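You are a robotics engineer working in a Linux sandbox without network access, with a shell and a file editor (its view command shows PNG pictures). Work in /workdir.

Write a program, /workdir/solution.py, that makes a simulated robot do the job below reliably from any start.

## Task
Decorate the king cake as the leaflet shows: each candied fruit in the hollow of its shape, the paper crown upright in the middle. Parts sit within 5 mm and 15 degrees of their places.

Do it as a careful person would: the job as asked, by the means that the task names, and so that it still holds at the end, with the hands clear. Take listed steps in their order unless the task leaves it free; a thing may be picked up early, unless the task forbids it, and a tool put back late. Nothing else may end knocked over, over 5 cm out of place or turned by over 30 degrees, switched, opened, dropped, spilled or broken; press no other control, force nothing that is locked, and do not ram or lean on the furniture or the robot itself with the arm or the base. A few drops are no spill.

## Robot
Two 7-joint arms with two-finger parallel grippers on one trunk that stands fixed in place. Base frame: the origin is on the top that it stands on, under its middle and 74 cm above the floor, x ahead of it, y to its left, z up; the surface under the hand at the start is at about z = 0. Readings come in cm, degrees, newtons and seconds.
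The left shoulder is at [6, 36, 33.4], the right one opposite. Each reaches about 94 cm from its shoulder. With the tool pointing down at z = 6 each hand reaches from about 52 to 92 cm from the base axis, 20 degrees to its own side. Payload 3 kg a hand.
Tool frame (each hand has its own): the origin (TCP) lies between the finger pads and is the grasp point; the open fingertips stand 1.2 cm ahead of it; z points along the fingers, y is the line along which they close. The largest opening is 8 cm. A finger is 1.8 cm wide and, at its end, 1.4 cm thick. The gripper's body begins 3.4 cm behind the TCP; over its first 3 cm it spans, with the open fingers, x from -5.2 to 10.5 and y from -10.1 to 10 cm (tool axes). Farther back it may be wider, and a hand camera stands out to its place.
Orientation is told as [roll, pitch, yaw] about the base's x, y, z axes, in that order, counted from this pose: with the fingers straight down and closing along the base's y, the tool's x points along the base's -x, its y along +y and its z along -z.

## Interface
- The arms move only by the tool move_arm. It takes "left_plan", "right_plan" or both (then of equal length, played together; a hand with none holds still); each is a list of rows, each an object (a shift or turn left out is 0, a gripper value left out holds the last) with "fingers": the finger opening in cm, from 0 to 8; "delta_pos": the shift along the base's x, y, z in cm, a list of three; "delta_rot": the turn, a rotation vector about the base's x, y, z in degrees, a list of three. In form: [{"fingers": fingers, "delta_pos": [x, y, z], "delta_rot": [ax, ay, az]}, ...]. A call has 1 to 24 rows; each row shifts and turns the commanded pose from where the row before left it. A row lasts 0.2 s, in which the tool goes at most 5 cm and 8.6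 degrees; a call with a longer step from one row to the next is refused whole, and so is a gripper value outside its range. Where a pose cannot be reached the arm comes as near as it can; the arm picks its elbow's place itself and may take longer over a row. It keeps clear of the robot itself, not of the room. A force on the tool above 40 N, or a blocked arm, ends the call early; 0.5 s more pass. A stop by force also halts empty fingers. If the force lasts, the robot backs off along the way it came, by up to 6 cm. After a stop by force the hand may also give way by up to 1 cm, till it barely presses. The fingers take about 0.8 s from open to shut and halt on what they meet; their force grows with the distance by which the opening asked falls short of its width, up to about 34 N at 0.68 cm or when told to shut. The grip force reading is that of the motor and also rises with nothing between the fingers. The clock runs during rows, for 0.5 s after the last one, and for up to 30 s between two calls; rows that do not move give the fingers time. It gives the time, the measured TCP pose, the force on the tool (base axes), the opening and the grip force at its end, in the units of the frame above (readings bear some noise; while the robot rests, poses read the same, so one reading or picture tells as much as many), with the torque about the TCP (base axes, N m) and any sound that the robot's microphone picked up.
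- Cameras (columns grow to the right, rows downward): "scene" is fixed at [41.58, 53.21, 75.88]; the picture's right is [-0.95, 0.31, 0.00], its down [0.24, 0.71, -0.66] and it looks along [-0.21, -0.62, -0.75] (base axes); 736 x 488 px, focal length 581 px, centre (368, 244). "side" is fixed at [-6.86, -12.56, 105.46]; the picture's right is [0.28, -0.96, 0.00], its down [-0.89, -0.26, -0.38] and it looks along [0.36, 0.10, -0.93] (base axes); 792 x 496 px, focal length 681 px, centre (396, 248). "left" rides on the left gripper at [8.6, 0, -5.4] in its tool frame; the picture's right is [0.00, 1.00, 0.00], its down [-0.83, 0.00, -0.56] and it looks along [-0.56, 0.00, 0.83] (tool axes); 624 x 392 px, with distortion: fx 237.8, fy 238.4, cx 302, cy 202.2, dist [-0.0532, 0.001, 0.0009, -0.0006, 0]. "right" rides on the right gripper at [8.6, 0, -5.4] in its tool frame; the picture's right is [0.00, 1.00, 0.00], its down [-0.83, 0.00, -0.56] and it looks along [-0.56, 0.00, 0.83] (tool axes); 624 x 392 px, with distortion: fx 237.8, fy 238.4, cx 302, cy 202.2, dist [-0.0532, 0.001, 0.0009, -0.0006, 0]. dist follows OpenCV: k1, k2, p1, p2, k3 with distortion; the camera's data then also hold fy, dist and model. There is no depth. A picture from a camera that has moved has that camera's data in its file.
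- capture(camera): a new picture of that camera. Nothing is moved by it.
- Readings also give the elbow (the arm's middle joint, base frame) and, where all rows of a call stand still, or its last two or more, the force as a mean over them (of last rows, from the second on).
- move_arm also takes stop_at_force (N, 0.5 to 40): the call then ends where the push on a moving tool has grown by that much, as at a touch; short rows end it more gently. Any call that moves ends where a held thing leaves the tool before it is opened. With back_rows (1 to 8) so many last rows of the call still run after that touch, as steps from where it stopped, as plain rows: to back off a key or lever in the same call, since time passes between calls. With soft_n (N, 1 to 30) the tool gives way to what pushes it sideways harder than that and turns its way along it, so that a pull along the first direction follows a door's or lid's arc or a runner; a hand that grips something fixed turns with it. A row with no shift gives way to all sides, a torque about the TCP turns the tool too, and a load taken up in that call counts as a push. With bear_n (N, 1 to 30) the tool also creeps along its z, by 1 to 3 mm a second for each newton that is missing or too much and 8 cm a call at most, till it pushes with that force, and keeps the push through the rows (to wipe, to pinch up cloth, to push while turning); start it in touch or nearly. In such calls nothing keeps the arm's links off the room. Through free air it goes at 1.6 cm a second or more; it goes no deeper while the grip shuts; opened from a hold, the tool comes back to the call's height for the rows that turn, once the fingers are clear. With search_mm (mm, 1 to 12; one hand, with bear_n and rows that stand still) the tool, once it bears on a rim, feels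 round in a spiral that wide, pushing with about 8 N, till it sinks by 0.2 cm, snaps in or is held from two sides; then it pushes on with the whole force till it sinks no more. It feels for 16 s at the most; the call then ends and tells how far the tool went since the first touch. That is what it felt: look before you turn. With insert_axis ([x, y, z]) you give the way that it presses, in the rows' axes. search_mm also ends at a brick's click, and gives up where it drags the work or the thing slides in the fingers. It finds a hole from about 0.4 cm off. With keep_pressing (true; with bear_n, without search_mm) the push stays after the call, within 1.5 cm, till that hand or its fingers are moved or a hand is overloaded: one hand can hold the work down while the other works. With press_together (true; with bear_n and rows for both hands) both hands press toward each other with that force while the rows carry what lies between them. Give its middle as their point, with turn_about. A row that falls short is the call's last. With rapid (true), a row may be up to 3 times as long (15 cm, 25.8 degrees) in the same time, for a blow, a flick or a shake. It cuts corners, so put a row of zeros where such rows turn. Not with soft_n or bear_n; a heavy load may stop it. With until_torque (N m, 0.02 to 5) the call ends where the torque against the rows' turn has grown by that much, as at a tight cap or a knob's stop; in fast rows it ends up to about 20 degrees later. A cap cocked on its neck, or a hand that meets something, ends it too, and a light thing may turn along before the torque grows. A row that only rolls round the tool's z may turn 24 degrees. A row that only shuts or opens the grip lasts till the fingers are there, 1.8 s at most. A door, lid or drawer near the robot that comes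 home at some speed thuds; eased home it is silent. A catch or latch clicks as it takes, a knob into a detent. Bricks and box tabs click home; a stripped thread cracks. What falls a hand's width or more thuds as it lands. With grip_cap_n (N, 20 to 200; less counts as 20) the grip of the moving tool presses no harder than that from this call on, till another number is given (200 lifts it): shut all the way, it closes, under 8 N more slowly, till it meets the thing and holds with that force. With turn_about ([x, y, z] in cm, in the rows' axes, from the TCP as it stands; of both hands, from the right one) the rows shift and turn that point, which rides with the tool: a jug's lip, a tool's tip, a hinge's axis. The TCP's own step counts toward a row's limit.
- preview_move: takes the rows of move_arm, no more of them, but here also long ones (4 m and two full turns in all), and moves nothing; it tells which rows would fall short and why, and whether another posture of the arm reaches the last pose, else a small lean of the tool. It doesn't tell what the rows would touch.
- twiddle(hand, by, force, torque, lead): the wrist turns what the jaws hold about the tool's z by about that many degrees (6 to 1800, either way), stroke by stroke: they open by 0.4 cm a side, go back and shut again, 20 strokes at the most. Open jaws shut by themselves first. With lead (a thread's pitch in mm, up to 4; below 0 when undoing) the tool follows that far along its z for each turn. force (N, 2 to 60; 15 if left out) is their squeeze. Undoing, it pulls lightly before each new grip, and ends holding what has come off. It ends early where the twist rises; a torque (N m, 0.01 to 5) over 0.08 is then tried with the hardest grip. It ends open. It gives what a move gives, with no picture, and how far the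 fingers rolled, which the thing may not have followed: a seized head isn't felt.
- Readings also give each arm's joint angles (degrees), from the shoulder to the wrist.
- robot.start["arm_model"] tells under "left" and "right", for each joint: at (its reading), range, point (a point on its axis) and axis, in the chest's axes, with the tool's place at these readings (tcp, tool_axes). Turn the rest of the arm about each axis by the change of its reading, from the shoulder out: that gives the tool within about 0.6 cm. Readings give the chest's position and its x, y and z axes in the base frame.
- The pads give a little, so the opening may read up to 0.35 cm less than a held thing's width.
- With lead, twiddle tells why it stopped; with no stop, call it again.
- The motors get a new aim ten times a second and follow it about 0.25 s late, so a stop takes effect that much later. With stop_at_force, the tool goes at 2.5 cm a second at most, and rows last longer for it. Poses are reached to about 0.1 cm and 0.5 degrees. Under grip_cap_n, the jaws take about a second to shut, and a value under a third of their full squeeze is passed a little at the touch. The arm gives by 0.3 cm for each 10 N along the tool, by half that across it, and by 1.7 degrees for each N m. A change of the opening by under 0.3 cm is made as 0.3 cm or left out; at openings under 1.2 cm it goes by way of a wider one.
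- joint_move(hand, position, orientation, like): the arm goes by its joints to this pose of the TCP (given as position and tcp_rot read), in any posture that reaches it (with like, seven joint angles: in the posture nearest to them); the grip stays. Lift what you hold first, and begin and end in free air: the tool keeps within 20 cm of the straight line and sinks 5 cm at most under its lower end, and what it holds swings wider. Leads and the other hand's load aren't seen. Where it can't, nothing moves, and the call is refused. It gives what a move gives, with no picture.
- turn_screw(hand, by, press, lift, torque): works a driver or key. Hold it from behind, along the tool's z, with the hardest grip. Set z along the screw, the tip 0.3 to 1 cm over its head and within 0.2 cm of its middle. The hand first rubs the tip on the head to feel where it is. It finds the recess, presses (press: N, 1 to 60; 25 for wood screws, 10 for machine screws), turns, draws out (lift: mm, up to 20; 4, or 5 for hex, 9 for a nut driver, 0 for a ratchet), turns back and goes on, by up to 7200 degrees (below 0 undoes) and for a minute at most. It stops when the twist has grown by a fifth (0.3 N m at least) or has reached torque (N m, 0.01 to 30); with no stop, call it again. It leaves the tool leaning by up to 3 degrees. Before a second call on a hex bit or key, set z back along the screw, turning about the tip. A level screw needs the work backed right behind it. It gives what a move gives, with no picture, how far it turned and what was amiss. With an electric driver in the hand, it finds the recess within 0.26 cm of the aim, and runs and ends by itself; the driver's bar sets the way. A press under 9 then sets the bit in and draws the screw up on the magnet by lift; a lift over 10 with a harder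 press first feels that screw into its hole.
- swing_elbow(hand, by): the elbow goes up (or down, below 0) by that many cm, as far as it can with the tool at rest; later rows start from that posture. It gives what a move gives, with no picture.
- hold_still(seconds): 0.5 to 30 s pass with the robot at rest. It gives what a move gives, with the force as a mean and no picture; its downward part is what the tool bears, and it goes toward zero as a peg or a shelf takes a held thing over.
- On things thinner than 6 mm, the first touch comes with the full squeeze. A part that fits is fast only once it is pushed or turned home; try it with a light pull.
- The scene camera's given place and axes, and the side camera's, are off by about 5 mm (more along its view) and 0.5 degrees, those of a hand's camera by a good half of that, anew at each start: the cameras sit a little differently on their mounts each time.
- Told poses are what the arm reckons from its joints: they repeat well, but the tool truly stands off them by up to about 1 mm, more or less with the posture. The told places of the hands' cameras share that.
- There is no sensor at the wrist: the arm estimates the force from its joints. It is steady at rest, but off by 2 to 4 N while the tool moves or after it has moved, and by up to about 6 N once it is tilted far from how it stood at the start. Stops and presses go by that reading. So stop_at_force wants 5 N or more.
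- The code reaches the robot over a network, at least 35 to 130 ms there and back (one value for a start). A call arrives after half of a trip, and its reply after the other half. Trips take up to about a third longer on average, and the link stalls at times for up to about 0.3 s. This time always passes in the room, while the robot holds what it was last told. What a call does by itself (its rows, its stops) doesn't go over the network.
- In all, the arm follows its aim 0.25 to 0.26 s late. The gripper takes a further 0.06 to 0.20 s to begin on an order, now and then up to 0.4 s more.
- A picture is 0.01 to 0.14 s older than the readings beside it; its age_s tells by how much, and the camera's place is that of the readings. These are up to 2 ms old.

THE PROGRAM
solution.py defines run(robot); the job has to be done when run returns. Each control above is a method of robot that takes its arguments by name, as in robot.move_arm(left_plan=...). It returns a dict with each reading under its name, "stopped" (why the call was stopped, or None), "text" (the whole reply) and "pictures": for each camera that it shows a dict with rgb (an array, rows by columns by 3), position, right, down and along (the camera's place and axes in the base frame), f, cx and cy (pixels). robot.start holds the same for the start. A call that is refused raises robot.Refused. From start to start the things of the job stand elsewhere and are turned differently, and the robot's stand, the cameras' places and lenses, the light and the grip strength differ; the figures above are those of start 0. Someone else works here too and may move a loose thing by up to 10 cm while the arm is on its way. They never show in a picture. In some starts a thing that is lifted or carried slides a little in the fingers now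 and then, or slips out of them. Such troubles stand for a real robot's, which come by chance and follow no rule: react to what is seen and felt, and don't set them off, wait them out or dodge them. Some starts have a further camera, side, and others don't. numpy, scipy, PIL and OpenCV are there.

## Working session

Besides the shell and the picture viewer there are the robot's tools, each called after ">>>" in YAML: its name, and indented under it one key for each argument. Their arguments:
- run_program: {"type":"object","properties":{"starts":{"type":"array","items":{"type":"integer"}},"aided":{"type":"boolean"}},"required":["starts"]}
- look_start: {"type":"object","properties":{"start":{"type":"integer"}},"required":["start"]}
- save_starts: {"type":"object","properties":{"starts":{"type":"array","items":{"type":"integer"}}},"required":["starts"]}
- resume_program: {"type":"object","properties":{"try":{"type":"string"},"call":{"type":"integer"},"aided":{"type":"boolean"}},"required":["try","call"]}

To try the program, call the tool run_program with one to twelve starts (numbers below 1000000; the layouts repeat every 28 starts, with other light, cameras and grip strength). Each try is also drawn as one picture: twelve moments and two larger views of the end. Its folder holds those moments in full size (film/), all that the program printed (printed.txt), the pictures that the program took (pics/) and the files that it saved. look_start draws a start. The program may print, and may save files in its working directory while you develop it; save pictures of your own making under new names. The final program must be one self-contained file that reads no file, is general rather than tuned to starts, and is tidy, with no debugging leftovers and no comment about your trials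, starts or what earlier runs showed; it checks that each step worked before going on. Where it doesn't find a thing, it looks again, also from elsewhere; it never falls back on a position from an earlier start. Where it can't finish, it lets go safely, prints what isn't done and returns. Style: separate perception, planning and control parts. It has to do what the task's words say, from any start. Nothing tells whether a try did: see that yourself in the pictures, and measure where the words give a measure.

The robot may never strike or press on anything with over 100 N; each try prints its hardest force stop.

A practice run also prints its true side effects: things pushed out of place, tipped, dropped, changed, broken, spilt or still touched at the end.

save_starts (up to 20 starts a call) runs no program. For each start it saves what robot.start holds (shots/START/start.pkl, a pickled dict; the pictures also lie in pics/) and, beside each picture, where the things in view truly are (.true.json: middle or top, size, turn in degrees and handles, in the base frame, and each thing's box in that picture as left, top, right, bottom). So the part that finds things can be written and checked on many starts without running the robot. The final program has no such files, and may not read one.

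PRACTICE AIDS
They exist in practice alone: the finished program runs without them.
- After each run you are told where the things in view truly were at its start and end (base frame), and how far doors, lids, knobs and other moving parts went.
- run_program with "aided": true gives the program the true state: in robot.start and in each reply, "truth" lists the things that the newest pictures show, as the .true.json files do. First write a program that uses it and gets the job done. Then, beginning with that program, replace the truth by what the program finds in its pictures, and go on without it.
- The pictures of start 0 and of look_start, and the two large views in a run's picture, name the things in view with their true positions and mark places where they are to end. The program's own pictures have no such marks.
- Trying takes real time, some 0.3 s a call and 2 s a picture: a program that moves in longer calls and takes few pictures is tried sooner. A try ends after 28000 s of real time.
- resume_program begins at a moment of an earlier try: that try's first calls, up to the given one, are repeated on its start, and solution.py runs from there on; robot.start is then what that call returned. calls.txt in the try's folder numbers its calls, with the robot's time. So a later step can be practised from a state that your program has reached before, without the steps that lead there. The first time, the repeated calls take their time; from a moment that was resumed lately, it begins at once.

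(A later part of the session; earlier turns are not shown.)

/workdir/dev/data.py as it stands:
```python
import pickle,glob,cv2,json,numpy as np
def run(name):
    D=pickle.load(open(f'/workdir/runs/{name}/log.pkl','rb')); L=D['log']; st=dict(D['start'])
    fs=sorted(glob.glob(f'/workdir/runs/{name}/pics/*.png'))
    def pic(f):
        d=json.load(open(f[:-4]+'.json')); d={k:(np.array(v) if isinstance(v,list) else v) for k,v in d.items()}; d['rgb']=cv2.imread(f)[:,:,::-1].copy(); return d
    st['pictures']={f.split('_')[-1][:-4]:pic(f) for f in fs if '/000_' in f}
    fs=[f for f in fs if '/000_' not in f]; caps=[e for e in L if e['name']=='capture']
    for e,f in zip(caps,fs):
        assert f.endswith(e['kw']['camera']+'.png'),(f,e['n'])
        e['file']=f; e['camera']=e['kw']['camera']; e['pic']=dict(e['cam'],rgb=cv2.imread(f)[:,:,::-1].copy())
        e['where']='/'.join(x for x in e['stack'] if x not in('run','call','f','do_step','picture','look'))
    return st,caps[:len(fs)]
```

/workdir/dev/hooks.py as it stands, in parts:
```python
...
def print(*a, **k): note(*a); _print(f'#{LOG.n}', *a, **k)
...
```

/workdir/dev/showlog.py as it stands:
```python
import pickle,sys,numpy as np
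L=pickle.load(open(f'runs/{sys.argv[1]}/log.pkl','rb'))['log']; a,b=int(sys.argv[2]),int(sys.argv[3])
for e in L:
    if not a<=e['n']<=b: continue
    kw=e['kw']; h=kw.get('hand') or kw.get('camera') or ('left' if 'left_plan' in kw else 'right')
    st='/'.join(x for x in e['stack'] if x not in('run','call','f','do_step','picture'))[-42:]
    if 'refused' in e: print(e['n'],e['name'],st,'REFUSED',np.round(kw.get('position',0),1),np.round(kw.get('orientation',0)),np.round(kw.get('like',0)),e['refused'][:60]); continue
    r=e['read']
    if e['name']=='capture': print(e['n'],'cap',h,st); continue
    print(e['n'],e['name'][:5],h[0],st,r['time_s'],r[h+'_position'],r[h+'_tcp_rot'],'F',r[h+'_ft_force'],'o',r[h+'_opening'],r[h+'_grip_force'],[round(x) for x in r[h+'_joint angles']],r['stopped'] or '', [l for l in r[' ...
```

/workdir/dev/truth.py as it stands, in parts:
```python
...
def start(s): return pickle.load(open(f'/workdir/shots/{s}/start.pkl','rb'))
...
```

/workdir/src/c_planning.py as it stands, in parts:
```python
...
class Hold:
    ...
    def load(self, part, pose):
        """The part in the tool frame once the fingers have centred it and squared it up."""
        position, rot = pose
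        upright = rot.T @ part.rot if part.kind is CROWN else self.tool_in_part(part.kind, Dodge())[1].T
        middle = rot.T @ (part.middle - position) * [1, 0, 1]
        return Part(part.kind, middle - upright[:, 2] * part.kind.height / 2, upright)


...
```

```bash
cd /workdir && sed -i "s|fs=sorted(glob.glob(f'/workdir/runs/{name}/pics/\*.png'))|fs=sorted(glob.glob(f'/workdir/runs/{name}/pics/*.png'),key=lambda f:int(f.split('/')[-1].split('_')[0]))|" dev/data.py && python3 dev/showlog.py 014_start37 154 196 | grep -v ' cap ' | cut -c1-210; python3 dev/showlog.py 014_start37 240 244 | cut -c1-210;  python3 dev/showlog.py 014_start37 274 278 | cut -c1-210
```

```text
154 move_ r decorate/bring/pick_up/move 211.8 [35.91, -62.09, 2.21] [0.2, 30.1, -22.2] F [1.0, -1.5, -1.2] o 4.12 0.0 [-37, 27, -1, 134, -10, 49, -8]  
156 move_ r rate/bring/pick_up/grip_gently/set_fingers 213.1 [35.91, -62.08, 2.21] [0.2, 30.1, -22.2] F [1.0, -1.5, -1.2] o 2.65 5.6 [-37, 27, -1, 134, -10, 49, -8]  
157 move_ r decorate/bring/pick_up/move 214.7 [35.9, -62.11, 10.66] [0.1, 30.0, -22.2] F [1.6, 0.3, -2.6] o 2.65 5.2 [-37, 14, -1, 136, -9, 59, -10]  
159 joint r e/bring/deliver/set_down/travel/joint_move 217.1 [33.35, -42.8, 12.06] [-0.1, 29.9, 15.7] F [-0.4, -0.3, -1.4] o 2.65 4.8 [9, -4, -18, 159, -16, 54, -11] stopped (right hand): the held thing left th
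160 move_ r decorate/bring/deliver/rise/move 217.9 [33.33, -42.88, 12.61] [-0.2, 29.9, 15.5] F [0.5, -0.7, -1.8] o 2.65 5.2 [9, -5, -18, 159, -16, 55, -11]  
162 joint r e/bring/deliver/set_down/travel/joint_move 219.8 [33.77, -46.29, 10.73] [0.0, 30.2, -22.3] F [2.0, 0.9, -2.4] o 2.65 4.8 [-15, 2, -6, 154, 1, 54, 1]  
164 move_ r decorate/bring/deliver/set_down/move 221.1 [33.72, -46.22, 8.48] [0.1, 30.1, -22.1] F [0.8, -1.1, -1.7] o 2.65 4.7 [-19, 6, -2, 154, 1, 50, 0]  
166 move_ r decorate/bring/deliver/set_down/move 222.5 [33.72, -46.24, 7.22] [0.1, 30.1, -22.1] F [0.2, -0.9, -2.6] o 2.65 4.8 [-19, 8, -2, 154, 2, 48, 0]  
167 move_ r ecorate/bring/deliver/set_down/set_fingers 223.5 [33.72, -46.23, 7.23] [0.1, 30.1, -22.1] F [0.2, -1.0, -2.4] o 3.44 0.1 [-19, 8, -2, 154, 2, 48, 0]  
168 move_ r decorate/bring/deliver/set_down/move 224.7 [33.71, -46.3, 11.76] [0.1, 30.1, -22.1] F [1.4, 0.1, -3.1] o 3.44 0.0 [-19, 0, -2, 154, 1, 56, 1]  
170 move_ r decorate/bring/pick_up/set_fingers 227.1 [33.73, -46.3, 11.74] [0.1, 30.1, -22.1] F [1.3, 0.1, -3.0] o 4.14 0.0 [-19, 0, -2, 154, 1, 56, 1]  
171 joint r decorate/bring/pick_up/travel/joint_move 228.8 [30.5, -63.63, 10.61] [-0.1, 42.1, -22.6] F [1.6, -0.8, -2.9] o 4.14 0.0 [-45, 17, 3, 134, -15, 70, -9]  
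173 move_ r decorate/bring/pick_up/move 230.8 [30.49, -63.58, 5.02] [-0.1, 42.2, -22.6] F [1.8, -0.9, -2.4] o 4.14 0.1 [-45, 25, 2, 132, -16, 64, -8]  
175 move_ r decorate/bring/pick_up/move 233.4 [30.54, -63.6, 2.16] [-0.1, 42.1, -22.6] F [1.8, -0.5, -2.4] o 4.14 0.1 [-44, 30, 2, 131, -16, 61, -7]  
177 move_ r rate/bring/pick_up/grip_gently/set_fingers 234.7 [30.54, -63.6, 2.17] [-0.1, 42.1, -22.6] F [1.9, -0.4, -2.4] o 2.29 18.4 [-44, 30, 2, 131, -16, 61, -7] stopped in row 1 (right hand): the held thing
178 move_ r decorate/bring/pick_up/move 236.3 [30.48, -63.6, 10.56] [-0.2, 42.0, -22.6] F [1.9, -0.5, -3.6] o 2.62 0.0 [-44, 17, 2, 134, -14, 70, -10]  
180 move_ r decorate/recover/rise/move 237.2 [30.55, -63.54, 12.61] [-0.2, 42.0, -22.6] F [1.9, -1.5, -4.5] o 2.62 0.0 [-44, 14, 2, 134, -14, 73, -10]  
181 joint r search/look_at/look_from/travel/joint_move 238.4 [32.2, -66.61, 17.56] [0.2, 23.5, -60.3] F [1.5, 0.3, -2.5] o 2.62 0.2 [-48, 3, -3, 138, 4, 62, 6]  
183 move_ r decorate/bring/pick_up/set_fingers 241.3 [32.21, -66.6, 17.55] [0.2, 23.6, -60.1] F [1.6, 0.3, -2.5] o 4.12 0.0 [-48, 3, -3, 138, 4, 62, 6]  
184 joint r decorate/bring/pick_up/travel/joint_move 242.6 [30.31, -63.64, 10.63] [-0.3, 41.9, -22.4] F [1.7, -0.6, -3.0] o 4.12 0.1 [-43, 17, 0, 134, -14, 70, -10]  
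186 move_ r decorate/bring/pick_up/move 244.5 [30.36, -63.71, 4.96] [-0.3, 42.0, -22.6] F [2.0, -1.2, -3.6] o 4.12 0.1 [-44, 25, 2, 132, -16, 64, -8]  
188 move_ r decorate/bring/pick_up/move 247.1 [30.55, -63.52, 2.22] [-0.3, 41.9, -22.7] F [1.6, -0.9, -2.2] o 4.12 0.0 [-44, 29, 1, 131, -16, 60, -7]  
190 move_ r rate/bring/pick_up/grip_gently/set_fingers 248.1 [30.55, -63.51, 2.21] [-0.3, 41.9, -22.7] F [1.7, -0.8, -2.1] o 2.62 0.0 [-44, 29, 1, 131, -16, 60, -7]  
191 move_ r rate/bring/pick_up/grip_gently/set_fingers 249.1 [30.55, -63.5, 2.21] [-0.3, 41.9, -22.7] F [1.7, -0.8, -2.1] o 4.12 0.0 [-44, 29, 1, 131, -16, 60, -7]  
192 move_ r rate/bring/pick_up/grip_gently/set_fingers 250.1 [30.55, -63.51, 2.2] [-0.3, 41.9, -22.7] F [1.7, -1.0, -2.2] o 2.46 0.9 [-44, 29, 1, 131, -16, 60, -7]  
193 move_ r rate/bring/pick_up/grip_gently/set_fingers 251.1 [30.55, -63.51, 2.2] [-0.3, 41.9, -22.7] F [1.7, -0.8, -2.2] o 4.18 0.0 [-44, 29, 1, 131, -16, 60, -7]  
194 move_ r decorate/recover/rise/move 252.7 [30.51, -63.47, 12.6] [0.1, 42.0, -22.4] F [1.1, 0.4, -3.6] o 4.18 0.0 [-44, 14, 2, 134, -14, 73, -10]  
195 move_ r decorate/bring/pick_up/set_fingers 254.4 [30.52, -63.5, 12.57] [0.1, 42.0, -22.4] F [1.1, 0.4, -3.5] o 4.18 0.1 [-44, 14, 2, 134, -14, 73, -10]  
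240 cap left decorate/bring/pick_up/look
241 move_ l rate/bring/pick_up/grip_gently/set_fingers 312.6 [39.49, -9.19, 2.11] [0.0, 10.0, 45.0] F [-0.6, -3.0, 0.9] o 1.95 11.3 [46, 35, 7, 123, 16, 23, 82]  
242 move_ l decorate/bring/pick_up/move 313.4 [39.49, -9.15, 2.79] [-0.2, 10.0, 45.0] F [-3.7, -2.2, -0.9] o 1.64 20.3 [46, 34, 7, 123, 16, 23, 82] stopped in row 1 (left hand): the held thing left the tool; th
243 joint l e/bring/deliver/set_down/travel/joint_move 315.1 [33.64, -29.85, 10.59] [0.0, 9.9, 45.2] F [0.0, 0.1, -1.9] o 1.93 0.0 [61, 43, 6, 90, 8, 44, 105]  
244 cap left orate/bring/deliver/set_down/aim_load/look
274 move_ r decorate/bring/pick_up/move 356.4 [33.89, -8.89, 2.04] [0.0, 0.1, -135.1] F [-1.0, 0.3, 0.6] o 3.42 0.1 [43, 20, 0, 155, -2, 5, -179]  
275 cap right decorate/bring/pick_up/look
276 move_ r rate/bring/pick_up/grip_gently/set_fingers 358.2 [33.9, -8.89, 2.04] [0.0, 0.1, -135.1] F [-1.1, 0.5, 0.8] o 1.57 20.6 [43, 20, 0, 155, -2, 5, -179] stopped in row 1 (right hand): the held thing lef
277 move_ r decorate/bring/pick_up/move 359.7 [33.86, -8.92, 10.63] [0.1, 0.1, -135.1] F [-1.0, 0.4, -0.5] o 1.93 0.1 [40, 2, 4, 158, -1, 20, -180]  
278 cap right decorate/bring/pick_up/look
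```

```bash
cd /workdir && cat > dev/grips.py <<'E'
import pickle,sys,glob,numpy as np
for r in sorted(sum([glob.glob('/workdir/runs/'+a) for a in sys.argv[1:]],[])):
    try: D=pickle.load(open(r+'/log.pkl','rb')); L=D['log']
    except Exception: continue
    last=None; out=[]
    for e in L:
        if 'refused' in e: continue
        if e['name']=='move_arm' and 'grip_gently' in e['stack']:
            h='left' if 'left_plan' in e['kw'] else 'right'; a=e['kw'][h+'_plan'][-1].get('fingers'); R=e['read']
            if a is not None and a<last[h+'_opening']: out.append('%s%.2f>%.2f=%.2f %.0fN %.1fs%s'%(h[0],last[h+'_opening'],a,R[h+'_opening'],R[h+'_grip_force'],R['time_s']-last['time_s'],'S' if R['stopped'] else ''))
        last=e['read']
    print(r[14:],' | '.join(out))
E
python3 dev/grips.py '014*'
```

```text
014_start28 r3.28>1.82=1.91 5N 0.9s | l3.31>1.82=1.91 5N 1.0s | l3.31>1.82=1.94 5N 1.0s | l2.64>1.22=1.42 9N 1.0s | r2.61>1.22=1.42 9N 1.0s | r2.73>1.22=1.42 9N 1.0s | r4.12>2.62=2.70 3N 1.1s | r4.09>2.62=2.67 4N 1.0s | r4.09>2.62=2.67 4N 1.0s | r3.39>1.92=2.00 4N 1.0s | r3.39>1.92=2.00 4N 1.0s | r3.39>1.92=2.00 4N 1.0s | r6.90>5.42=5.45 2N 1.0s
014_start31 r3.25>1.82=1.93 5N 1.3s | l5.00>3.52=3.60 2N 1.3s | l2.70>1.22=1.43 6N 1.7s | l2.73>1.22=1.43 6N 1.1s | l2.73>1.22=1.43 6N 1.1s | l2.73>1.22=1.43 6N 1.1s | r2.62>1.22=1.43 7N 1.3s | r4.12>2.62=2.75 3N 1.1s | l4.12>2.62=2.75 2N 1.3s | l4.15>2.62=2.75 2N 1.1s | l3.45>1.92=2.02 3N 2.0s | l3.40>1.92=2.05 3N 1.3s | l3.35>1.92=1.98 2N 1.7s | r6.95>5.42=5.10 13N 1.4sS | l5.10>3.52=3.50 0N 1.1s | l5.10>3.34=3.40 2N 1.2s
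014_start37 r3.30>1.82=1.89 7N 1.1s | r3.32>1.82=1.89 3N 1.9sS | l3.30>1.82=1.89 7N 1.2s | r2.60>1.22=1.41 12N 1.3s | r2.71>1.22=1.43 12N 1.1s | r2.73>1.22=1.43 12N 1.4s | r4.12>2.62=2.65 6N 1.3s | r4.14>2.62=2.29 18N 1.3sS | r4.12>2.62=2.62 0N 1.0s | r4.12>2.44=2.46 1N 1.0s | r4.18>2.62=2.67 0N 1.2s | r4.18>2.44=2.37 5N 1.4s | l4.09>2.62=2.67 5N 1.1s | l3.36>1.92=1.95 11N 1.0s | r3.36>1.92=2.90 0N 1.8sS | r3.40>1.74=1.83 3N 0.9s | r3.42>1.92=1.57 21N 1.8sS | l3.44>1.92=1.87 5N 1.2s | r3.42>1.92=1.93 0N 1.0s | r3.42>1.74=1.68 5N 1.2s | r6.93>5.42=5.33 4N 1.1s
014_start49 r3.28>1.82=1.92 5N 1.8s | r3.30>1.82=1.95 4N 1.1s | r3.33>1.82=1.85 11N 1.3s | r2.63>1.22=1.41 10N 1.1s | r2.72>1.22=1.41 9N 1.1s | r2.69>1.22=1.41 10N 1.0s | r4.12>2.62=2.69 3N 1.1s | r4.09>2.62=2.70 4N 1.0s | r4.07>2.62=2.67 3N 1.1s | r3.37>1.92=2.02 4N 1.2s | r3.42>1.92=2.02 3N 1.3s | r3.42>1.92=2.03 3N 1.1s | r6.93>5.42=5.31 3N 1.3s
```

```bash
cd /workdir && ls runs; for r in 007_start0 008_start0 010_start0 011_start0 012_start0; do echo "== $r"; head -c 2300 runs/$r/printed.txt | cut -c1-260; done
```

```text
003_start0
004_start0
005_start1
005_start12
005_start17
006_start21
007_start0
008_start0
009_start0
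009_start19
010_start0
011_start0
012_start0
013_start0
013_start1
013_start18
013_start9
014_start28
014_start31
014_start37
014_start49
== 007_start0
right 1.8 [44.9, -35.96, 35.02] [-0.1, 0.0, 0.0] F [-0.7, -1.3, -0.8] open 8.02 0.1 q [-19.7, -30.4, 17.8, 144.6, 9.8, 64.9, -8.3] None []
left 3.4 [34.96, 10.0, 24.89] [-0.2, -0.2, 0.1] F [2.2, -0.6, 0.5] open 8.02 0.0 q [37.2, -21.0, 4.9, 154.2, 2.5, 46.5, 40.1] None []
L to rbase 4 0 0 (13, [15.4, -19.1, 4.0], "the arm would meet the robot's body", '0.0', '; no clear posture reaches the last pose from here')
L to rbase 4 -90 0 (14, [14.4, -20.6, 4.0], 'the arm would meet the other arm', '0.0', '; no clear posture reaches the last pose from here')
L to rbase 4 -90 -20 (16, [12.5, -23.3, 4.0], "the arm would meet the robot's body", '0.0', '; no clear posture reaches the last pose from here')
L to rbase 4 -90 -40 (16, [12.7, -23.1, 4.0], 'the arm would meet the other arm', '0.0', '; no clear posture reaches the last pose from here')
L to rbase 4 -45 -30 (13, [15.2, -19.3, 4.0], "the arm would meet the robot's body", '0.0', '; no clear posture reaches the last pose from here')
L to rbase 10 0 0 (13, [15.4, -19.1, 10.0], "the arm would meet the robot's body", '0.0', '; no clear posture reaches the last pose from here')
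L to rbase 10 -90 0 (13, [15.3, -19.3, 10.0], 'the arm would meet the other arm', '0.0', '; no clear posture reaches the last pose from here')
L to rbase 10 -90 -20 (17, [11.8, -24.4, 10.0], "the arm would meet the robot's body", '0.0', '; no clear posture reaches the last pose from here')
L to rbase 10 -90 -40 (16, [12.7, -23.1, 10.0], 'the arm would meet the other arm', '0.0', '; no clear posture reaches the last pose from here')
L to rbase 10 -45 -30 (13, [15.2, -19.3, 10.0], "the arm would meet the robot's body", '0.0', '; no clear posture reaches the last pose from here')
right 6.0 [29.99, -50.02, 34.92] [0.1, 0.0, -29.9] F [-1.3, -0.9, 0.8] open 8.02 0.1 q [-36.3, -52.9, 5.1, 159.9, 4.3, 73.0, -4.5] None []
L to rbase2 0 0 (13, [15.5, -19.0, 4.0], "the arm would meet the robot's body", '0.0', '; no clear posture reaches the last pose from here')
L to rbase2 -90 0 (14, [14.7, -20.2, 4.0], 'the arm would meet the other arm', '0.0', '; no clear posture reaches the last pose from here')
L to rbase2 -90 -30 (17, [11.9, -24.3, 4.0], "the arm would meet the robot's body", '0.0', '; no clear posture reaches the last pose from here')
L to pole 0 0 (1
== 008_start0
left 1.2 [37.99, -5.01, 25.05] [-0.1, -0.2, 0.1] F [0.9, 2.1, -2.0] open 8.02 0.0 q [42.3, 1.1, 9.8, 130.2, -0.4, 48.6, 52.5] None []
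left 2.6 [33.68, -7.98, 11.91] [0.1, 0.0, 0.1] F [-0.1, 2.6, -0.3] open 0.19 0.0 q [46.2, 16.3, 11.1, 133.5, -6.1, 30.8, 62.3] None []
left 4.0 [33.7, -8.02, 9.04] [0.1, 0.1, 0.1] F [1.0, 0.9, 0.4] open 0.99 0.0 q [46.8, 20.3, 10.2, 133.0, -7.8, 27.3, 63.4] None []
left 6.0 [33.73, -8.03, 2.6] [0.1, 0.1, 0.1] F [0.3, 0.0, -0.3] open 0.99 0.1 q [49.0, 29.9, 7.3, 130.9, -10.8, 19.9, 65.6] None []
TOUCH [33.7 -8. ] 0 1.0 [(2.39, 0.2), (2.17, 0.5), (2.1, 4.0), (2.02, 1.3), (1.99, 26.1)]
left 12.1 [33.66, -7.93, 8.82] [0.3, -0.1, 0.2] F [1.4, 1.7, -1.5] open 0.99 0.0 q [47.4, 20.5, 9.7, 133.2, -8.0, 26.9, 63.8] None []
left 13.5 [33.7, -8.05, 8.99] [0.3, -0.1, 0.2] F [1.3, 1.8, -0.4] open 5.59 0.0 q [47.4, 20.4, 9.7, 132.9, -7.9, 27.3, 63.8] None []
left 14.7 [33.73, -7.98, 6.56] [0.3, -0.1, 0.2] F [-0.8, 0.8, -0.9] open 5.59 0.2 q [48.0, 23.9, 8.8, 132.4, -9.2, 24.4, 64.6] None []
TOUCH [33.7 -8. ] 0 5.6 [(4.37, -0.2), (4.2, 0.3), (4.0, 0.9), (3.83, 2.0), (3.78, 4.0), (3.69, 6.7)]
left 29.0 [33.64, -7.95, 8.76] [0.1, -0.2, 0.2] F [-0.5, 1.5, -2.6] open 5.59 0.1 q [47.4, 20.6, 9.6, 133.3, -8.0, 26.6, 63.8] None []
left 30.3 [33.77, -8.0, 8.94] [0.1, -0.2, -0.3] F [-0.7, 1.1, -2.4] open 5.97 0.0 q [47.2, 20.4, 9.8, 133.1, -8.0, 26.9, 63.2] None []
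left 31.5 [33.65, -8.0, 6.57] [0.1, -0.1, -0.3] F [0.4, 1.5, -0.3] open 5.97 0.1 q [48.0, 23.8, 8.9, 132.6, -9.2, 24.1, 64.2] None []
TOUCH [33.7 -8. ] 0 6.0 [(5.21, 0.3), (5.02, 0.1), (4.78, 0.5), (4.65, 2.9), (4.53, 4.3), (4.44, 6.7)]
left 42.6 [33.63, -7.96, 8.77] [0.1, 0.2, -0.3] F [-0.2, 1.4, -3.7] open 5.97 0.1 q [46.8, 20.6, 10.2, 133.1, -7.6, 26.9, 62.8] None []
left 43.9 [33.72, -8.02, 8.93] [-0.1, -0.2, 0.2] F [0.0, 1.7, -4.5] open 6.57 0.0 q [47.2, 20.4, 9.8, 133.3, -7.9, 26.7, 63.7] None []
left 45.1 [33.72, -8.01, 6.63] [-0.1, -0.2, 0.2] F [2.1, 1.0, -0.8] open 6.57 0.1 q [47.9, 23.8, 8.9, 132.7, -9.2, 23.9, 64.6] None []
TOUCH [33.7 -8. ] 0 6.6 [(5.85, 0.2), (5.64, -0.2), (5.46, -0.1), (5.34, 3.1), (5.31, 2.6), (5.32, 10.8)]
left 53.5 [33.67, -7.82, 8.55] [-0.1, -0.2, 0.2] F [1.1, 0.0, -2.2] open 6.57 0.1 q [47.2, 20.7, 9.7, 133.6, -8.1, 26.0, 63.8] None []
left 54.8 [33.68, -8
== 010_start0
free 2.73 [2.74, 2.74, 2.74, 2.74]
free 2.76 [2.74, 2.74, 2.74, 2.74]
free 2.79 [2.85, 2.85, 2.85, 2.85]
free 2.82 [2.85, 2.85, 2.85, 2.85]
free 2.85 [2.85, 2.85, 2.85, 2.85]
free 2.88 [2.85, 2.85, 2.85, 2.85]
3.3 2.04 2.05/0.2 2.05/0.1 2.05/0.0 2.05/0.0 2.05/0.0 2.05/0.2
3.3 2.0 2.05/0.0 2.05/0.1 2.05/0.0 2.05/0.1 2.05/0.1 2.05/0.0
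3.3 1.98 1.98/1.9 2.01/0.8 1.90/6.1 2.01/0.6(5.6) 1.90/5.9 1.79/25.9
3.3 1.96 2.01/0.8 1.90/6.4 1.90/6.1 1.90/5.9 1.90/5.8 1.90/5.9
3.3 1.94 1.98/2.2 1.90/6.6 1.98/2.2 1.90/6.6 1.98/2.1 1.75/28.8(1.5)
3.3 1.92 1.86/6.1 1.94/2.4 1.86/6.7 1.94/2.5 1.86/5.6 1.94/2.5
3.3 1.9 1.94/2.9 1.71/28.8 1.86/6.9 1.94/2.3 1.86/6.5 1.94/2.2
3.3 1.85 1.94/3.3 1.94/3.2 1.94/3.6 1.94/3.3 1.94/3.2 1.94/3.3
2.4 2.04 2.01/0.0 2.01/0.0 2.01/0.1 2.01/0.0 2.01/0.2 2.01/0.0
2.4 2.0 2.01/0.1 2.01/0.1 2.01/0.0 2.01/0.1 2.01/0.1 2.01/0.0
2.4 1.98 2.01/0.0 2.01/0.1 2.01/0.1 2.01/0.1 2.01/0.2 2.01/0.1
2.4 1.96 1.98/2.0 1.98/0.9 1.98/0.0(5.6) 2.01/0.3(5.6) 2.01/0.5(5.6) 2.01/0.5(5.6)
2.4 1.94 1.94/2.1 1.98/0.6(5.6) 1.86/6.0 1.71/26.0 1.98/1.1 1.98/1.4(5.6)
2.4 1.92 1.94/2.1 1.86/6.0 1.86/6.1 1.86/6.1 1.86/6.3 1.86/6.9
2.4 1.9 1.94/1.6 1.86/6.2 1.94/2.3 1.86/6.7 1.94/1.9 1.86/6.3
2.4 1.85 1.71/27.0(1.6)S 1.94/3.7 1.94/3.1 1.94/3.6 1.94/3.3 1.94/3.0
== 011_start0
A1.85 1.94/3.9(1.1) 1.94/2.9(1.0) 1.94/3.1(1.0) 1.94/2.8(1.1) 1.94/3.3(1.2) 1.94/3.5(1.0) 1.94/4.0(1.0) 1.94/3.2(1.0) 1.94/3.2(1.0) 1.94/3.9(1.0)
A1.8 1.94/5.3(1.0) 1.90/5.2(1.6) 1.94/4.3(1.2) 1.90/7.4(1.0) 1.94/4.4(1.0) 1.90/7.2(1.0) 1.94/4.5(1.0) 1.90/7.1(1.0) 1.94/4.6(1.2) 1.86/12.5(1.0)
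A1.7 1.86/7.6(1.0) 1.90/6.9(1.2) 1.90/6.7(1.1) 1.90/6.9(1.0) 1.90/6.3(1.6) 1.90/6.3(1.1) 1.90/6.6(1.2) 1.90/6.8(1.0) 1.90/6.9(1.0) 1.90/6.9(1.0)
A1.6 1.82/12.8(1.4) 1.82/12.3(1.0) 1.82/12.0(1.2) 1.82/11.9(1.0) 1.82/11.5(1.2) 1.82/11.7(1.0) 1.82/12.6(1.4) 1.82/12.4(1.0) 1.82/11.5(1.2) 1.82/12.4(1.1)
B1.93 1.98/2.4(1.2) 1.98/3.0(1.4) 1.71/29.7(1.6) 1.98/1.3(1.2) 1.86/6.1(1.4) 1.86/6.4(1.4) 1.86/5.7(1.2) 1.86/6.4(1.4) 1.86/6.2(1.5) 1.86/6.0(1.4)
B61.93 1.86/5.6(2.2) 1.86/6.2(2.4) 1.86/6.1(2.0) 1.86/6.5(2.2) 1.86/6.1(2.0) 1.86/6.7(2.2) 1.86/5.8(1.8) 1.86/5.4(2.2) 1.86/6.0(2.2) 1.86/6.4(2.3)
C1.93 1.86/5.9(1.4) 1.86/6.3(1.2) 1.86/5.7(1.3) 1.94/2.7(1.2) 1.86/6.4(1.4) 1.86/5.7(1.2) 1.86/6.2(1.2) 1.86/6.5(1.4) 1.86/6.5(1.6) 1.86/5.8(1.2)
G1.93 2.09/0.0(3.4) 2.09/0.0(3.5) 2.09/0.1(3.5) 2.09/0.0(3.4) 2.09/0.0(3.4) 2.09/0.0(3.5) 2.09/0.1(3.4) 2.09/0.1(3.8) 2.09/0.1(3.5) 2.09/0.1(3.4)
E1.93 1.86/6.3(1.0) 1.86/6.0(1.2) 1.86/6.0(1.2) 1.86/5.8(1.3) 1.86/6.6(1.2) 1.86/6.1(1.2) 1.94/2.1(1.0) 1.86/6.1(1.0) 1.86/6.1(1.2) 1.86/5.9(1.0)
B1.83 1.67/31.7(1.3)S 1.67/26.1(1.3)S 1.86/3.5(1.2) 1.86/3.8(1.2) 1.86/4.0(1.2) 1.86/3.8(1.2) 1.86/3.5(1.3) 1.86/3.9(1.2) 1.86/2.8(1.2) 1.86/3.5(1.3)
B61.83 1.86/3.4(2.0) 1.86/3.8(2.0) 1.86/3.4(2.0) 1.86/3.0(2.1) 1.86/3.4(2.0) 1.86/3.6(2.0) 1.86/3.6(2.1) 1.67/25.3(1.2)S 1.86/3.2(2.0) 1.86/3.3(2.0)
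C1.83 1.86/3.5(1.2) 1.86/3.8(1.4) 1.86/3.5(1.2) 1.86/3.3(1.2) 1.86/3.1(1.4) 1.86/4.5(1.2) 1.86/3.5(1.2) 1.86/3.8(1.6) 1.86/3.4(1.3) 1.86/3.3(1.2)
G1.83 1.98/0.0(3.4) 1.98/0.0(3.4) 1.98/0.0(3.5) 1.98/0.1(3.4) 1.98/0.0(3.4) 1.98/0.1(3.5) 1.98/0.1(3.5) 1.98/0.1(3.4) 1.98/0.0(3.4) 1.98/0.0(3.5)
E1.83 1.86/3.4(1.3) 1.86/3.4(1.0) 1.86/3.2(1.0) 1.86/3.3(1.0) 1.86/3.4(1.0) 1.86/3.3(1.0) 1.86/3.5(1.2) 1.86/3.6(1.1) 1.86/3.3(1.0) 1.86/3.5(1.4)
D1.93 2.09/0.0(1.3) 1.94/1.8(1.8) 1.90/2.5(1.8) 1.90/2.8(1.8) 1.94/0.7(1.1) 2.13/0.0(1.2) 1.90/2.2(1.7) 2.17/0.0(1.0) 2.09/0.1(1.2) 2.09/0.2(1.2)
D1.83 1.86/3.2(1.8) 1.67/26.3(1.5)S 1.90/3.1(1.8) 1.86/3.7(1.2) 2.09/0.1(1.2) 1.86/3.5(1.8) 1
== 012_start0
A1.85 [(3, 48), (4, 32)] []
A1.78 [(4, 11), (5, 28), (6, 3), (7, 28), (8, 10)] []
A1.72 [(6, 24), (7, 55), (8, 1)] []
A2.4-1.8 [(2, 1), (3, 37), (4, 39), (5, 1), (6, 1), (12, 1)] []
E1.83 [(3, 45), (4, 35)] []
C1.83 [(3, 49), (4, 27), (26, 3), (27, 1)] [((1.67, 25.5, 1.4, True), (3.27, 0.0, 1.0, False)), ((1.71, 25.9, 1.5, True), (3.27, 0.0, 1.0, False)), ((1.71, 26.8, 1.5, True), (3.27, 0.1, 1.0, False)), ((1.71, 25.9, 1.5, True), (3.27, 0.0, 1.0, False))]
```

```bash
cd /workdir && python3 - <<'E'
import pickle
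L=pickle.load(open('runs/014_start37/log.pkl','rb'))['log']
for e in L:
    if e['n'] in (177,242,159): print(e['n'],e['kw'].get('right_plan',e['kw'].get('left_plan',''))[:1],e['read']['text'][:900],'\n')
E
grep -o '\[[0-9LS ]*\]' runs/013_start{0,18}/printed.txt | grep -v '\[ ' | cut -d: -f2 | tr '\n' ' '; cat dev/xp.py
```

```text
159  time_s: 217.1
left_position: [49.3, 28.41, 35.96]
left_tcp_rot: [-0.2, -0.2, 79.8]
left_ft_force: [-1.7, -0.2, 0.2]
left_moment: [0.03, -0.12, 0.01]
left_opening: 2.6
left_grip_force: 0.0
left_joint angles: [10.2, -20.0, -0.2, 135.8, -0.3, 64.0, 90.0]
left_elbow: [3.01, 36.6, 65.9]
right_position: [33.35, -42.8, 12.06]
right_tcp_rot: [-0.1, 29.9, 15.7]
right_ft_force: [-0.4, -0.3, -1.4]
right_moment: [0.32, -0.01, 0.18]
right_opening: 2.65
right_grip_force: 4.8
right_joint angles: [9.3, -4.1, -17.7, 158.6, -16.0, 54.3, -11.1]
right_elbow: [11.91, -37.59, 65.51]
chest position: [-0.01, 0.02, 33.4]
chest axes: [[1.0, 0.0, 0.0], [0.0, 1.0, 0.0001], [0.0, -0.0001, 1.0]]
stopped (right hand): the held thing left the tool; the commanded pose is now the measured one 

177 [{'fingers': 2.62}] time_s: 234.7
left_position: [49.3, 28.39, 35.94]
left_tcp_rot: [-0.2, -0.2, 79.8]
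left_ft_force: [-1.5, -0.2, -0.6]
left_mean force: [-1.55, -0.2, -0.55]
left_moment: [0.0, -0.12, 0.02]
left_opening: 2.6
left_grip_force: 0.1
left_joint angles: [10.2, -20.0, -0.2, 135.8, -0.3, 64.0, 90.0]
left_elbow: [3.01, 36.6, 65.9]
right_position: [30.54, -63.6, 2.17]
right_tcp_rot: [-0.1, 42.1, -22.6]
right_ft_force: [1.9, -0.4, -2.4]
right_mean force: [1.86, -0.43, -2.3]
right_moment: [0.4, 0.39, 0.04]
right_opening: 2.29
right_grip_force: 18.4
right_joint angles: [-44.3, 29.5, 1.6, 131.1, -16.3, 60.8, -6.8]
right_elbow: [22.4, -51.71, 56.9]
right joints allow a turn about the tool's z of: [180.0, -230.0]
chest position: [-0.0, 0.01, 33.4]
chest axes: [[1.0, 0.0, 0.0], [0.0, 1.0, 0.0], [0.0, 0.0, 1.0]]
stopped in row 1 (right hand): the held thing left the tool; the commanded pose is now the measur 

242 [{'delta_pos': [0.0, 0.0, 1.6910718761803687], 'delta_rot': [0.0, 0.0, 0.0]}] time_s: 313.4
left_position: [39.49, -9.15, 2.79]
left_tcp_rot: [-0.2, 10.0, 45.0]
left_ft_force: [-3.7, -2.2, -0.9]
left_moment: [0.13, -0.27, 0.11]
left_opening: 1.64
left_grip_force: 20.3
left_joint angles: [45.9, 33.6, 6.7, 123.0, 16.1, 23.0, 81.6]
left_elbow: [22.22, 17.89, 55.2]
right_position: [6.01, -79.98, 35.99]
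right_tcp_rot: [0.1, 0.0, -179.9]
right_ft_force: [-0.3, 0.9, 0.1]
right_moment: [0.13, 0.05, 0.02]
right_opening: 3.36
right_grip_force: 0.0
right_joint angles: [-87.9, -20.0, -1.9, 135.7, -0.7, 64.1, 90.5]
right_elbow: [5.62, -32.98, 65.91]
left joints allow a turn about the tool's z of: [340.0, -60.0]
chest position: [-0.0, 0.01, 33.4]
chest axes: [[1.0, 0.0, 0.0], [0.0, 1.0, 0.0], [0.0, 0.0, 1.0]]
stopped in row 1 (left hand): the held thing left the tool; the commanded pose is now the measured one 

[5 4 3S 3 3 4 3] [3 3 5 3 3 25 3] [32S 26 4 4 4 3 3] [9 10 10 11 10 10 9] [9 10 10 10 10 10 10] [10 10 10 10 10 10 10] [3 4 3 3 4 4 3] [4 4 3 4 3 3 4] [3 4 4 3 3 4 3] [2 0 0 0 0 0 0] [2 5 2 5 2 5 3] [3 5 2 0 0 0 0] [2 1] [4 4 4 4 4 4 5] [4 4 4 4 4 4 4] [4 4 4 4 4 4 4] [8 8 8 8 7 8 7] [7 8 8 8 8 8 8] [7 8 8 8 7 8 8] [3 3 4 4 4 3 4] [4 4 4 4 4 4 4] [3 4 4 4 4 4 4] [2 6 6 3 9 2 3] [6 3 6 5 3 10 2] [10 2 2 7 3 6 3] [2 7] import numpy as np, pickle, time
from scipy.spatial.transform import Rotation as Rot
R0=np.array([[-1,0,0],[0,1,0],[0,0,-1.]])
def rpy2R(rpy): return Rot.from_euler('xyz',rpy,degrees=True).as_matrix()@R0
def ori(yaw,tilt=0):
    return Rot.from_euler('z',yaw,degrees=True).as_matrix()@Rot.from_euler('y',tilt,degrees=True).as_matrix()@R0
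class X:
    def __init__(s,robot):
        s.r=robot; s.last=robot.start; s.log=[]
    def pose(s,h): return np.array(s.last[h+'_position'],float), rpy2R(s.last[h+'_tcp_rot'])
    def rows(s,h,p,R=None,step=4.5,fingers=None,rstep=8):
        p0,Ra=s.pose(h); R=Ra if R is None else R
        d=np.array(p,float)-p0; rv=Rot.from_matrix(R@Ra.T).as_rotvec(degrees=True)
        n=int(max(1,np.ceil(np.linalg.norm(d)/step),np.ceil(np.linalg.norm(rv)/rstep)))
        row={'delta_pos':list(d/n),'delta_rot':list(rv/n)}
        if fingers is not None: row['fingers']=fingers
        return [dict(row) for _ in range(n)]
    def go(s,h,p,R=None,step=4.5,fingers=None,**kw):
        rows=s.rows(h,p,R,step,fingers)
        while rows:
            s.last=s.r.move_arm(**{h+'_plan':rows[:24]},**kw); rows=rows[24:]
            if s.last['stopped']: print('STOP',s.last['stopped']); break
        s.show(h); return s.last
    def grip(s,h,w,n=1,**kw):
        s.last=s.r.move_arm(**{h+'_plan':[{'fingers':w}]*n},**kw); s.show(h); return s.last
    def show(s,h):
        l=s.last; print(h,l['time_s'],l[h+'_position'],l[h+'_tcp_rot'],'F',l[h+'_ft_force'],'open',l[h+'_opening'],l[h+'_grip_force'],'q',l[h+'_joint angles'],l['stopped'], list(l.get('pictures',{})))
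    def cap(s,c,tag=''):
        r=s.r.capture(camera=c); s.log.append((tag,c,r,dict((k,v) for k,v in s.last.items() if k!='pictures'))); return r
    def save(s,name='log.pkl'): pickle.dump(s.log,open(name,'wb'))
```

```bash
cd /workdir && for r in 011_start0 012_start0; do echo "== $r"; awk '/^def run/{c++} c>=1' runs/$r/solution.py | tail -42 | cut -c1-200; done; tail -c +2290 runs/011_start0/printed.txt; python3 - <<'E'
import pickle
L=pickle.load(open('runs/014_start37/log.pkl','rb'))['log']
for e in L:
    if e.get('read',{}).get('stopped') and e['name']!='capture': print(e['n'],e['read']['stopped'])
E
python3 dev/showlog.py 014_start37 249 262 | cut -c1-200
```

```text
== 011_start0
def run(robot):
    h='left'; t=[0]
    def call(rows,**kw):
        r=robot.move_arm(left_plan=rows,**kw); dt=r['time_s']-t[0]; t[0]=r['time_s']
        return '%.2f/%.1f(%.1f)%s'%(r[h+'_opening'],r[h+'_grip_force'],dt,'S' if r['stopped'] else '')
    def test(name,rows,w0=3.3,n=10,**kw):
        o=[]
        for k in range(n):
            call([{'fingers':w0}]); o.append(call(rows,**kw))
        print(name,' '.join(o))
    up=lambda w,s:{'fingers':w,'delta_pos':[0,0,s]}
    for w in (1.85,1.8,1.7,1.6): test('A%s'%w,[{'fingers':w}])
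    for w in (1.93,1.83):
        test('B%s'%w,[up(w,.02),up(w,-.02)],w0=2.6)
        test('B6%s'%w,[up(w,.02),up(w,-.02)]*3,w0=2.6)
        test('C%s'%w,[{'fingers':2.35},{'fingers':w}])
        test('G%s'%w,[up(2.63-(2.63-w)*(k+1)/14,.02*(-1)**k) for k in range(14)],w0=2.63)
        test('E%s'%w,[{'fingers':w}],soft_n=20)
    for w in (1.93,1.83,1.6): test('D%s'%w,[{'fingers':w}],grip_cap_n=20)
    call([{'fingers':3.3}])
== 012_start0
def run(robot):
    h='left'; t=[0]; LOG={}
    def call(rows,**kw):
        r=robot.move_arm(left_plan=rows,**kw); dt=r['time_s']-t[0]; t[0]=r['time_s']
        return (r[h+'_opening'],r[h+'_grip_force'],round(dt,1),bool(r['stopped']))
    def test(name,rows,w0=3.3,n=80,**kw):
        o=[]
        for k in range(n):
            a=call([{'fingers':w0}]); o.append((call(rows,**kw),a))
        LOG[name]=o
        print(name,sorted(collections.Counter(round(x[0][1]) for x in o).items()),[x for x in o if x[0][1]>15 or x[0][2]>3 or x[0][3]])
    for w in (1.85,1.78,1.72): test('A%s'%w,[{'fingers':w}])
    test('A2.4-1.8',[{'fingers':1.8}],w0=2.4)
    test('E1.83',[{'fingers':1.83}],soft_n=20)
    test('C1.83',[{'fingers':2.35},{'fingers':1.83}])
    call([{'fingers':3.3}]); pickle.dump(LOG,open('log.pkl','wb'))
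/3.5(1.8) 1.86/3.3(1.5) 2.09/0.0(1.2) 1.90/3.0(1.2) 1.90/3.3(1.9)
D1.6 1.82/9.1(1.4) 1.82/9.7(1.4) 1.79/8.7(1.4) 1.79/10.5(1.4) 1.82/9.5(1.5) 1.79/10.9(1.6) 1.82/9.5(1.4) 1.79/10.2(1.4) 1.79/10.5(1.6) 1.82/9.6(1.4)
47 stopped in row 2 (right hand): the held thing left the tool; the commanded pose is now the measured one
63 stopped in row 1 (right hand): the held thing left the tool; the commanded pose is now the measured one
159 stopped (right hand): the held thing left the tool; the commanded pose is now the measured one
177 stopped in row 1 (right hand): the held thing left the tool; the commanded pose is now the measured one
242 stopped in row 1 (left hand): the held thing left the tool; the commanded pose is now the measured one
256 stopped in row 1 (right hand): the held thing left the tool; the commanded pose is now the measured one
276 stopped in row 1 (right hand): the held thing left the tool; the commanded pose is now the measured one
249 cap right decorate/search/look_at/look_from/look
250 joint r decorate/bring/pick_up/travel/joint_move 328.5 [26.7, -71.73, 10.55] [0.2, 30.2, -44.9] F [1.1, 0.8, -2.1] o 3.36 0.0 [-56, 16, -2, 132, -6, 61, -8]  
251 cap right decorate/bring/pick_up/sight/look
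252 move_ r decorate/bring/pick_up/move 330.6 [26.76, -71.74, 5.04] [0.2, 30.2, -44.9] F [0.9, 0.4, -2.5] o 3.36 0.0 [-55, 24, -2, 131, -7, 54, -7]  
253 cap right decorate/bring/pick_up/sight/look
254 move_ r decorate/bring/pick_up/move 333.3 [26.74, -71.64, 2.23] [0.2, 30.2, -44.9] F [1.5, 0.5, -2.5] o 3.36 0.1 [-55, 28, -2, 131, -7, 51, -7]  
255 cap right decorate/bring/pick_up/look
256 move_ r rate/bring/pick_up/grip_gently/set_fingers 335.1 [26.74, -71.64, 2.25] [0.2, 30.1, -44.9] F [1.5, 0.4, -2.5] o 2.9 0.1 [-55, 28, -2, 131, -7, 51, -7] stopped in row 1 (right hand): the hel
257 move_ r rate/bring/pick_up/grip_gently/set_fingers 336.1 [26.74, -71.64, 2.24] [0.2, 30.1, -44.9] F [1.5, 0.4, -2.5] o 3.4 0.0 [-55, 28, -2, 131, -7, 51, -7]  
258 move_ r rate/bring/pick_up/grip_gently/set_fingers 337.0 [26.74, -71.64, 2.24] [0.2, 30.1, -44.9] F [1.5, 0.3, -2.4] o 1.83 3.0 [-55, 28, -2, 131, -7, 51, -7]  
259 move_ r decorate/bring/pick_up/move 338.6 [26.76, -71.63, 10.59] [0.1, 30.1, -44.9] F [0.2, -0.7, -3.2] o 1.83 3.5 [-54, 16, -3, 132, -6, 61, -8]  
260 cap right decorate/bring/pick_up/look
261 joint r e/bring/deliver/set_down/travel/joint_move 340.6 [26.63, -42.16, 10.77] [-0.2, 30.1, -14.9] F [1.2, -0.4, -2.5] o 1.83 3.5 [-18, -10, 2, 169, 0, 51, -1]  
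262 cap right orate/bring/deliver/set_down/aim_load/look
```

```bash
cd /workdir && cp solution.py /tmp/sol014.py && sed -n '60,70p' runs/014_start37/calls.txt | cut -c1-150; python3 dev/showlog.py 014_start37 60 64 | cut -c1-150; cat > solution.py <<'E'
import pickle
def run(robot):
    h='right'; t=[robot.start['time_s']]; LOG={}
    def rd(r):
        dt=r['time_s']-t[0]; t[0]=r['time_s']
        return (r[h+'_opening'],r[h+'_grip_force'],round(dt,1),bool(r['stopped']))
    def call(rows,**kw): return rd(robot.move_arm(right_plan=rows,**kw))
    def test(name,rows,w0=3.3,n=16,**kw):
        o=[]
        for k in range(n):
            a=call([{'fingers':w0}]); b=call(rows,**kw); c=rd(robot.hold_still(seconds=0.5)); o.append((a,b,c))
        LOG[name]=o
    for w in (1.98,1.94,1.90,1.86,1.82,1.78,1.74,1.70,1.62): test('A%s'%w,[{'fingers':w}])
    for w0 in (2.5,2.9,3.7,4.1): test('A1.82 from %s'%w0,[{'fingers':1.82}],w0)
    call([{'fingers':3.3}]); pickle.dump(LOG,open('log.pkl','wb'))
E
```

```text
60 98.6 s capture
61 101.1 s move_arm
62 101.2 s capture
63 103.0 s move_arm
64 104.6 s move_arm
65 104.7 s capture
66 106.9 s joint_move
67 107.0 s capture
68 108.2 s move_arm
69 108.2 s capture
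70 109.5 s move_arm
60 cap right decorate/bring/pick_up/sight/look
61 move_ r decorate/bring/pick_up/move 101.1 [28.53, -7.85, 2.16] [-0.1, 30.0, 11.2] F [-0.2, -0.5, -0.9] o 3.32 0.0 [46, 22, 0, 143, 25, 43, 12]  
62 cap right decorate/bring/pick_up/look
63 move_ r rate/bring/pick_up/grip_gently/set_fingers 103.0 [28.53, -7.85, 2.16] [-0.1, 30.0, 11.1] F [-0.2, -0.5, -0.8] o 1.89 3.4 [46, 22, 0, 143, 2
64 move_ r decorate/bring/pick_up/move 104.6 [28.53, -7.86, 10.61] [-0.1, 29.9, 11.1] F [0.2, -0.9, -2.3] o 1.91 3.7 [46, 8, -1, 146, 20, 54, 18]  
```

```bash
cd /workdir && head -20 solution.py && ls runs | tail -5
```

```text
import pickle
def run(robot):
    h='right'; t=[robot.start['time_s']]; LOG={}
    def rd(r):
        dt=r['time_s']-t[0]; t[0]=r['time_s']
        return (r[h+'_opening'],r[h+'_grip_force'],round(dt,1),bool(r['stopped']))
    def call(rows,**kw): return rd(robot.move_arm(right_plan=rows,**kw))
    def test(name,rows,w0=3.3,n=16,**kw):
        o=[]
        for k in range(n):
            a=call([{'fingers':w0}]); b=call(rows,**kw); c=rd(robot.hold_still(seconds=0.5)); o.append((a,b,c))
        LOG[name]=o
    for w in (1.98,1.94,1.90,1.86,1.82,1.78,1.74,1.70,1.62): test('A%s'%w,[{'fingers':w}])
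    for w0 in (2.5,2.9,3.7,4.1): test('A1.82 from %s'%w0,[{'fingers':1.82}],w0)
    call([{'fingers':3.3}]); pickle.dump(LOG,open('log.pkl','wb'))
013_start9
014_start28
014_start31
014_start37
014_start49
```

>>> resume_program:
  try: "014_start37"
  call: 62

```text
start 37: the program ran to its end; ended at 772 s after 625 calls; force stops 0; side effects: none; picture: runs/015_start37/film.png
truly, at the start (base frame, cm): candied orange middle [28.4, -7.9, 1.2], turned 9.0 degrees; candied cherry middle [26.7, -71.6, 1.4], turned 3.0 degrees; candied pumpkin strip middle [33.3, -15.1, 1.1], turned 1.0 degrees; candied fig middle [35.8, -62.1, 1.8], turned -7.0 degrees; candied orange middle [32.2, -70.0, 1.2], turned 38.0 degrees; candied cherry middle [39.5, -9.3, 1.4], turned 12.0 degrees; candied pumpkin strip middle [24.5, -65.2, 1.1], turned 41.0 degrees; candied fig middle [27.1, -14.2, 1.8], turned -23.0 degrees; candied orange middle [38.7, -16.0, 1.2], turned -23.0 degrees; candied cherry middle [34.0, -8.8, 1.4], turned -9.0 degrees; candied pumpkin strip middle [37.8, -68.3, 1.1], turned -5.0 degrees; candied fig middle [30.3, -63.5, 1.8], turned 34.0 degrees; paper crown middle [14.9, -84.7, 2.0], turned 12.0 degrees; king cake middle [33.7, -38.0, 2.8], turned -90.0 degrees; fruit dish middle [31.0, -66.8, 0.6], turned -73.0 degrees; leaflet middle [60.4, -33.7, 13.3], turned -93.0 degrees
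truly, at the end (base frame, cm): candied orange middle [28.3, -8.1, 1.2], turned 9.0 degrees; candied cherry middle [26.7, -71.6, 1.4], turned 3.0 degrees; candied pumpkin strip middle [33.3, -15.1, 1.1], turned 1.0 degrees; candied fig middle [35.8, -62.1, 1.8], turned -7.0 degrees; candied orange middle [37.8, -45.1, 5.6], turned 119.0 degrees; candied cherry middle [39.5, -9.3, 1.4], turned 12.0 degrees; candied pumpkin strip middle [24.5, -65.2, 1.1], turned 41.0 degrees; candied fig middle [27.1, -14.2, 1.8], turned -23.0 degrees; candied orange middle [38.7, -16.0, 1.2], turned -23.0 degrees; candied cherry middle [34.0, -8.8, 1.4], turned -9.0 degrees; candied pumpkin strip middle [37.8, -68.3, 1.1], turned -5.0 degrees; candied fig middle [30.3, -63.5, 1.8], turned 34.0 degrees; paper crown middle [14.9, -84.7, 2.0], turned 12.0 degrees; fruit dish middle [33.5, -11.9, 0.6], turned -98.0 degrees; brown cap middle [25.2, 16.0, 0.8], turned 90.0 degrees; cinnamon shaker middle [34.7, 15.5, 4.1], turned -90.0 degrees
```

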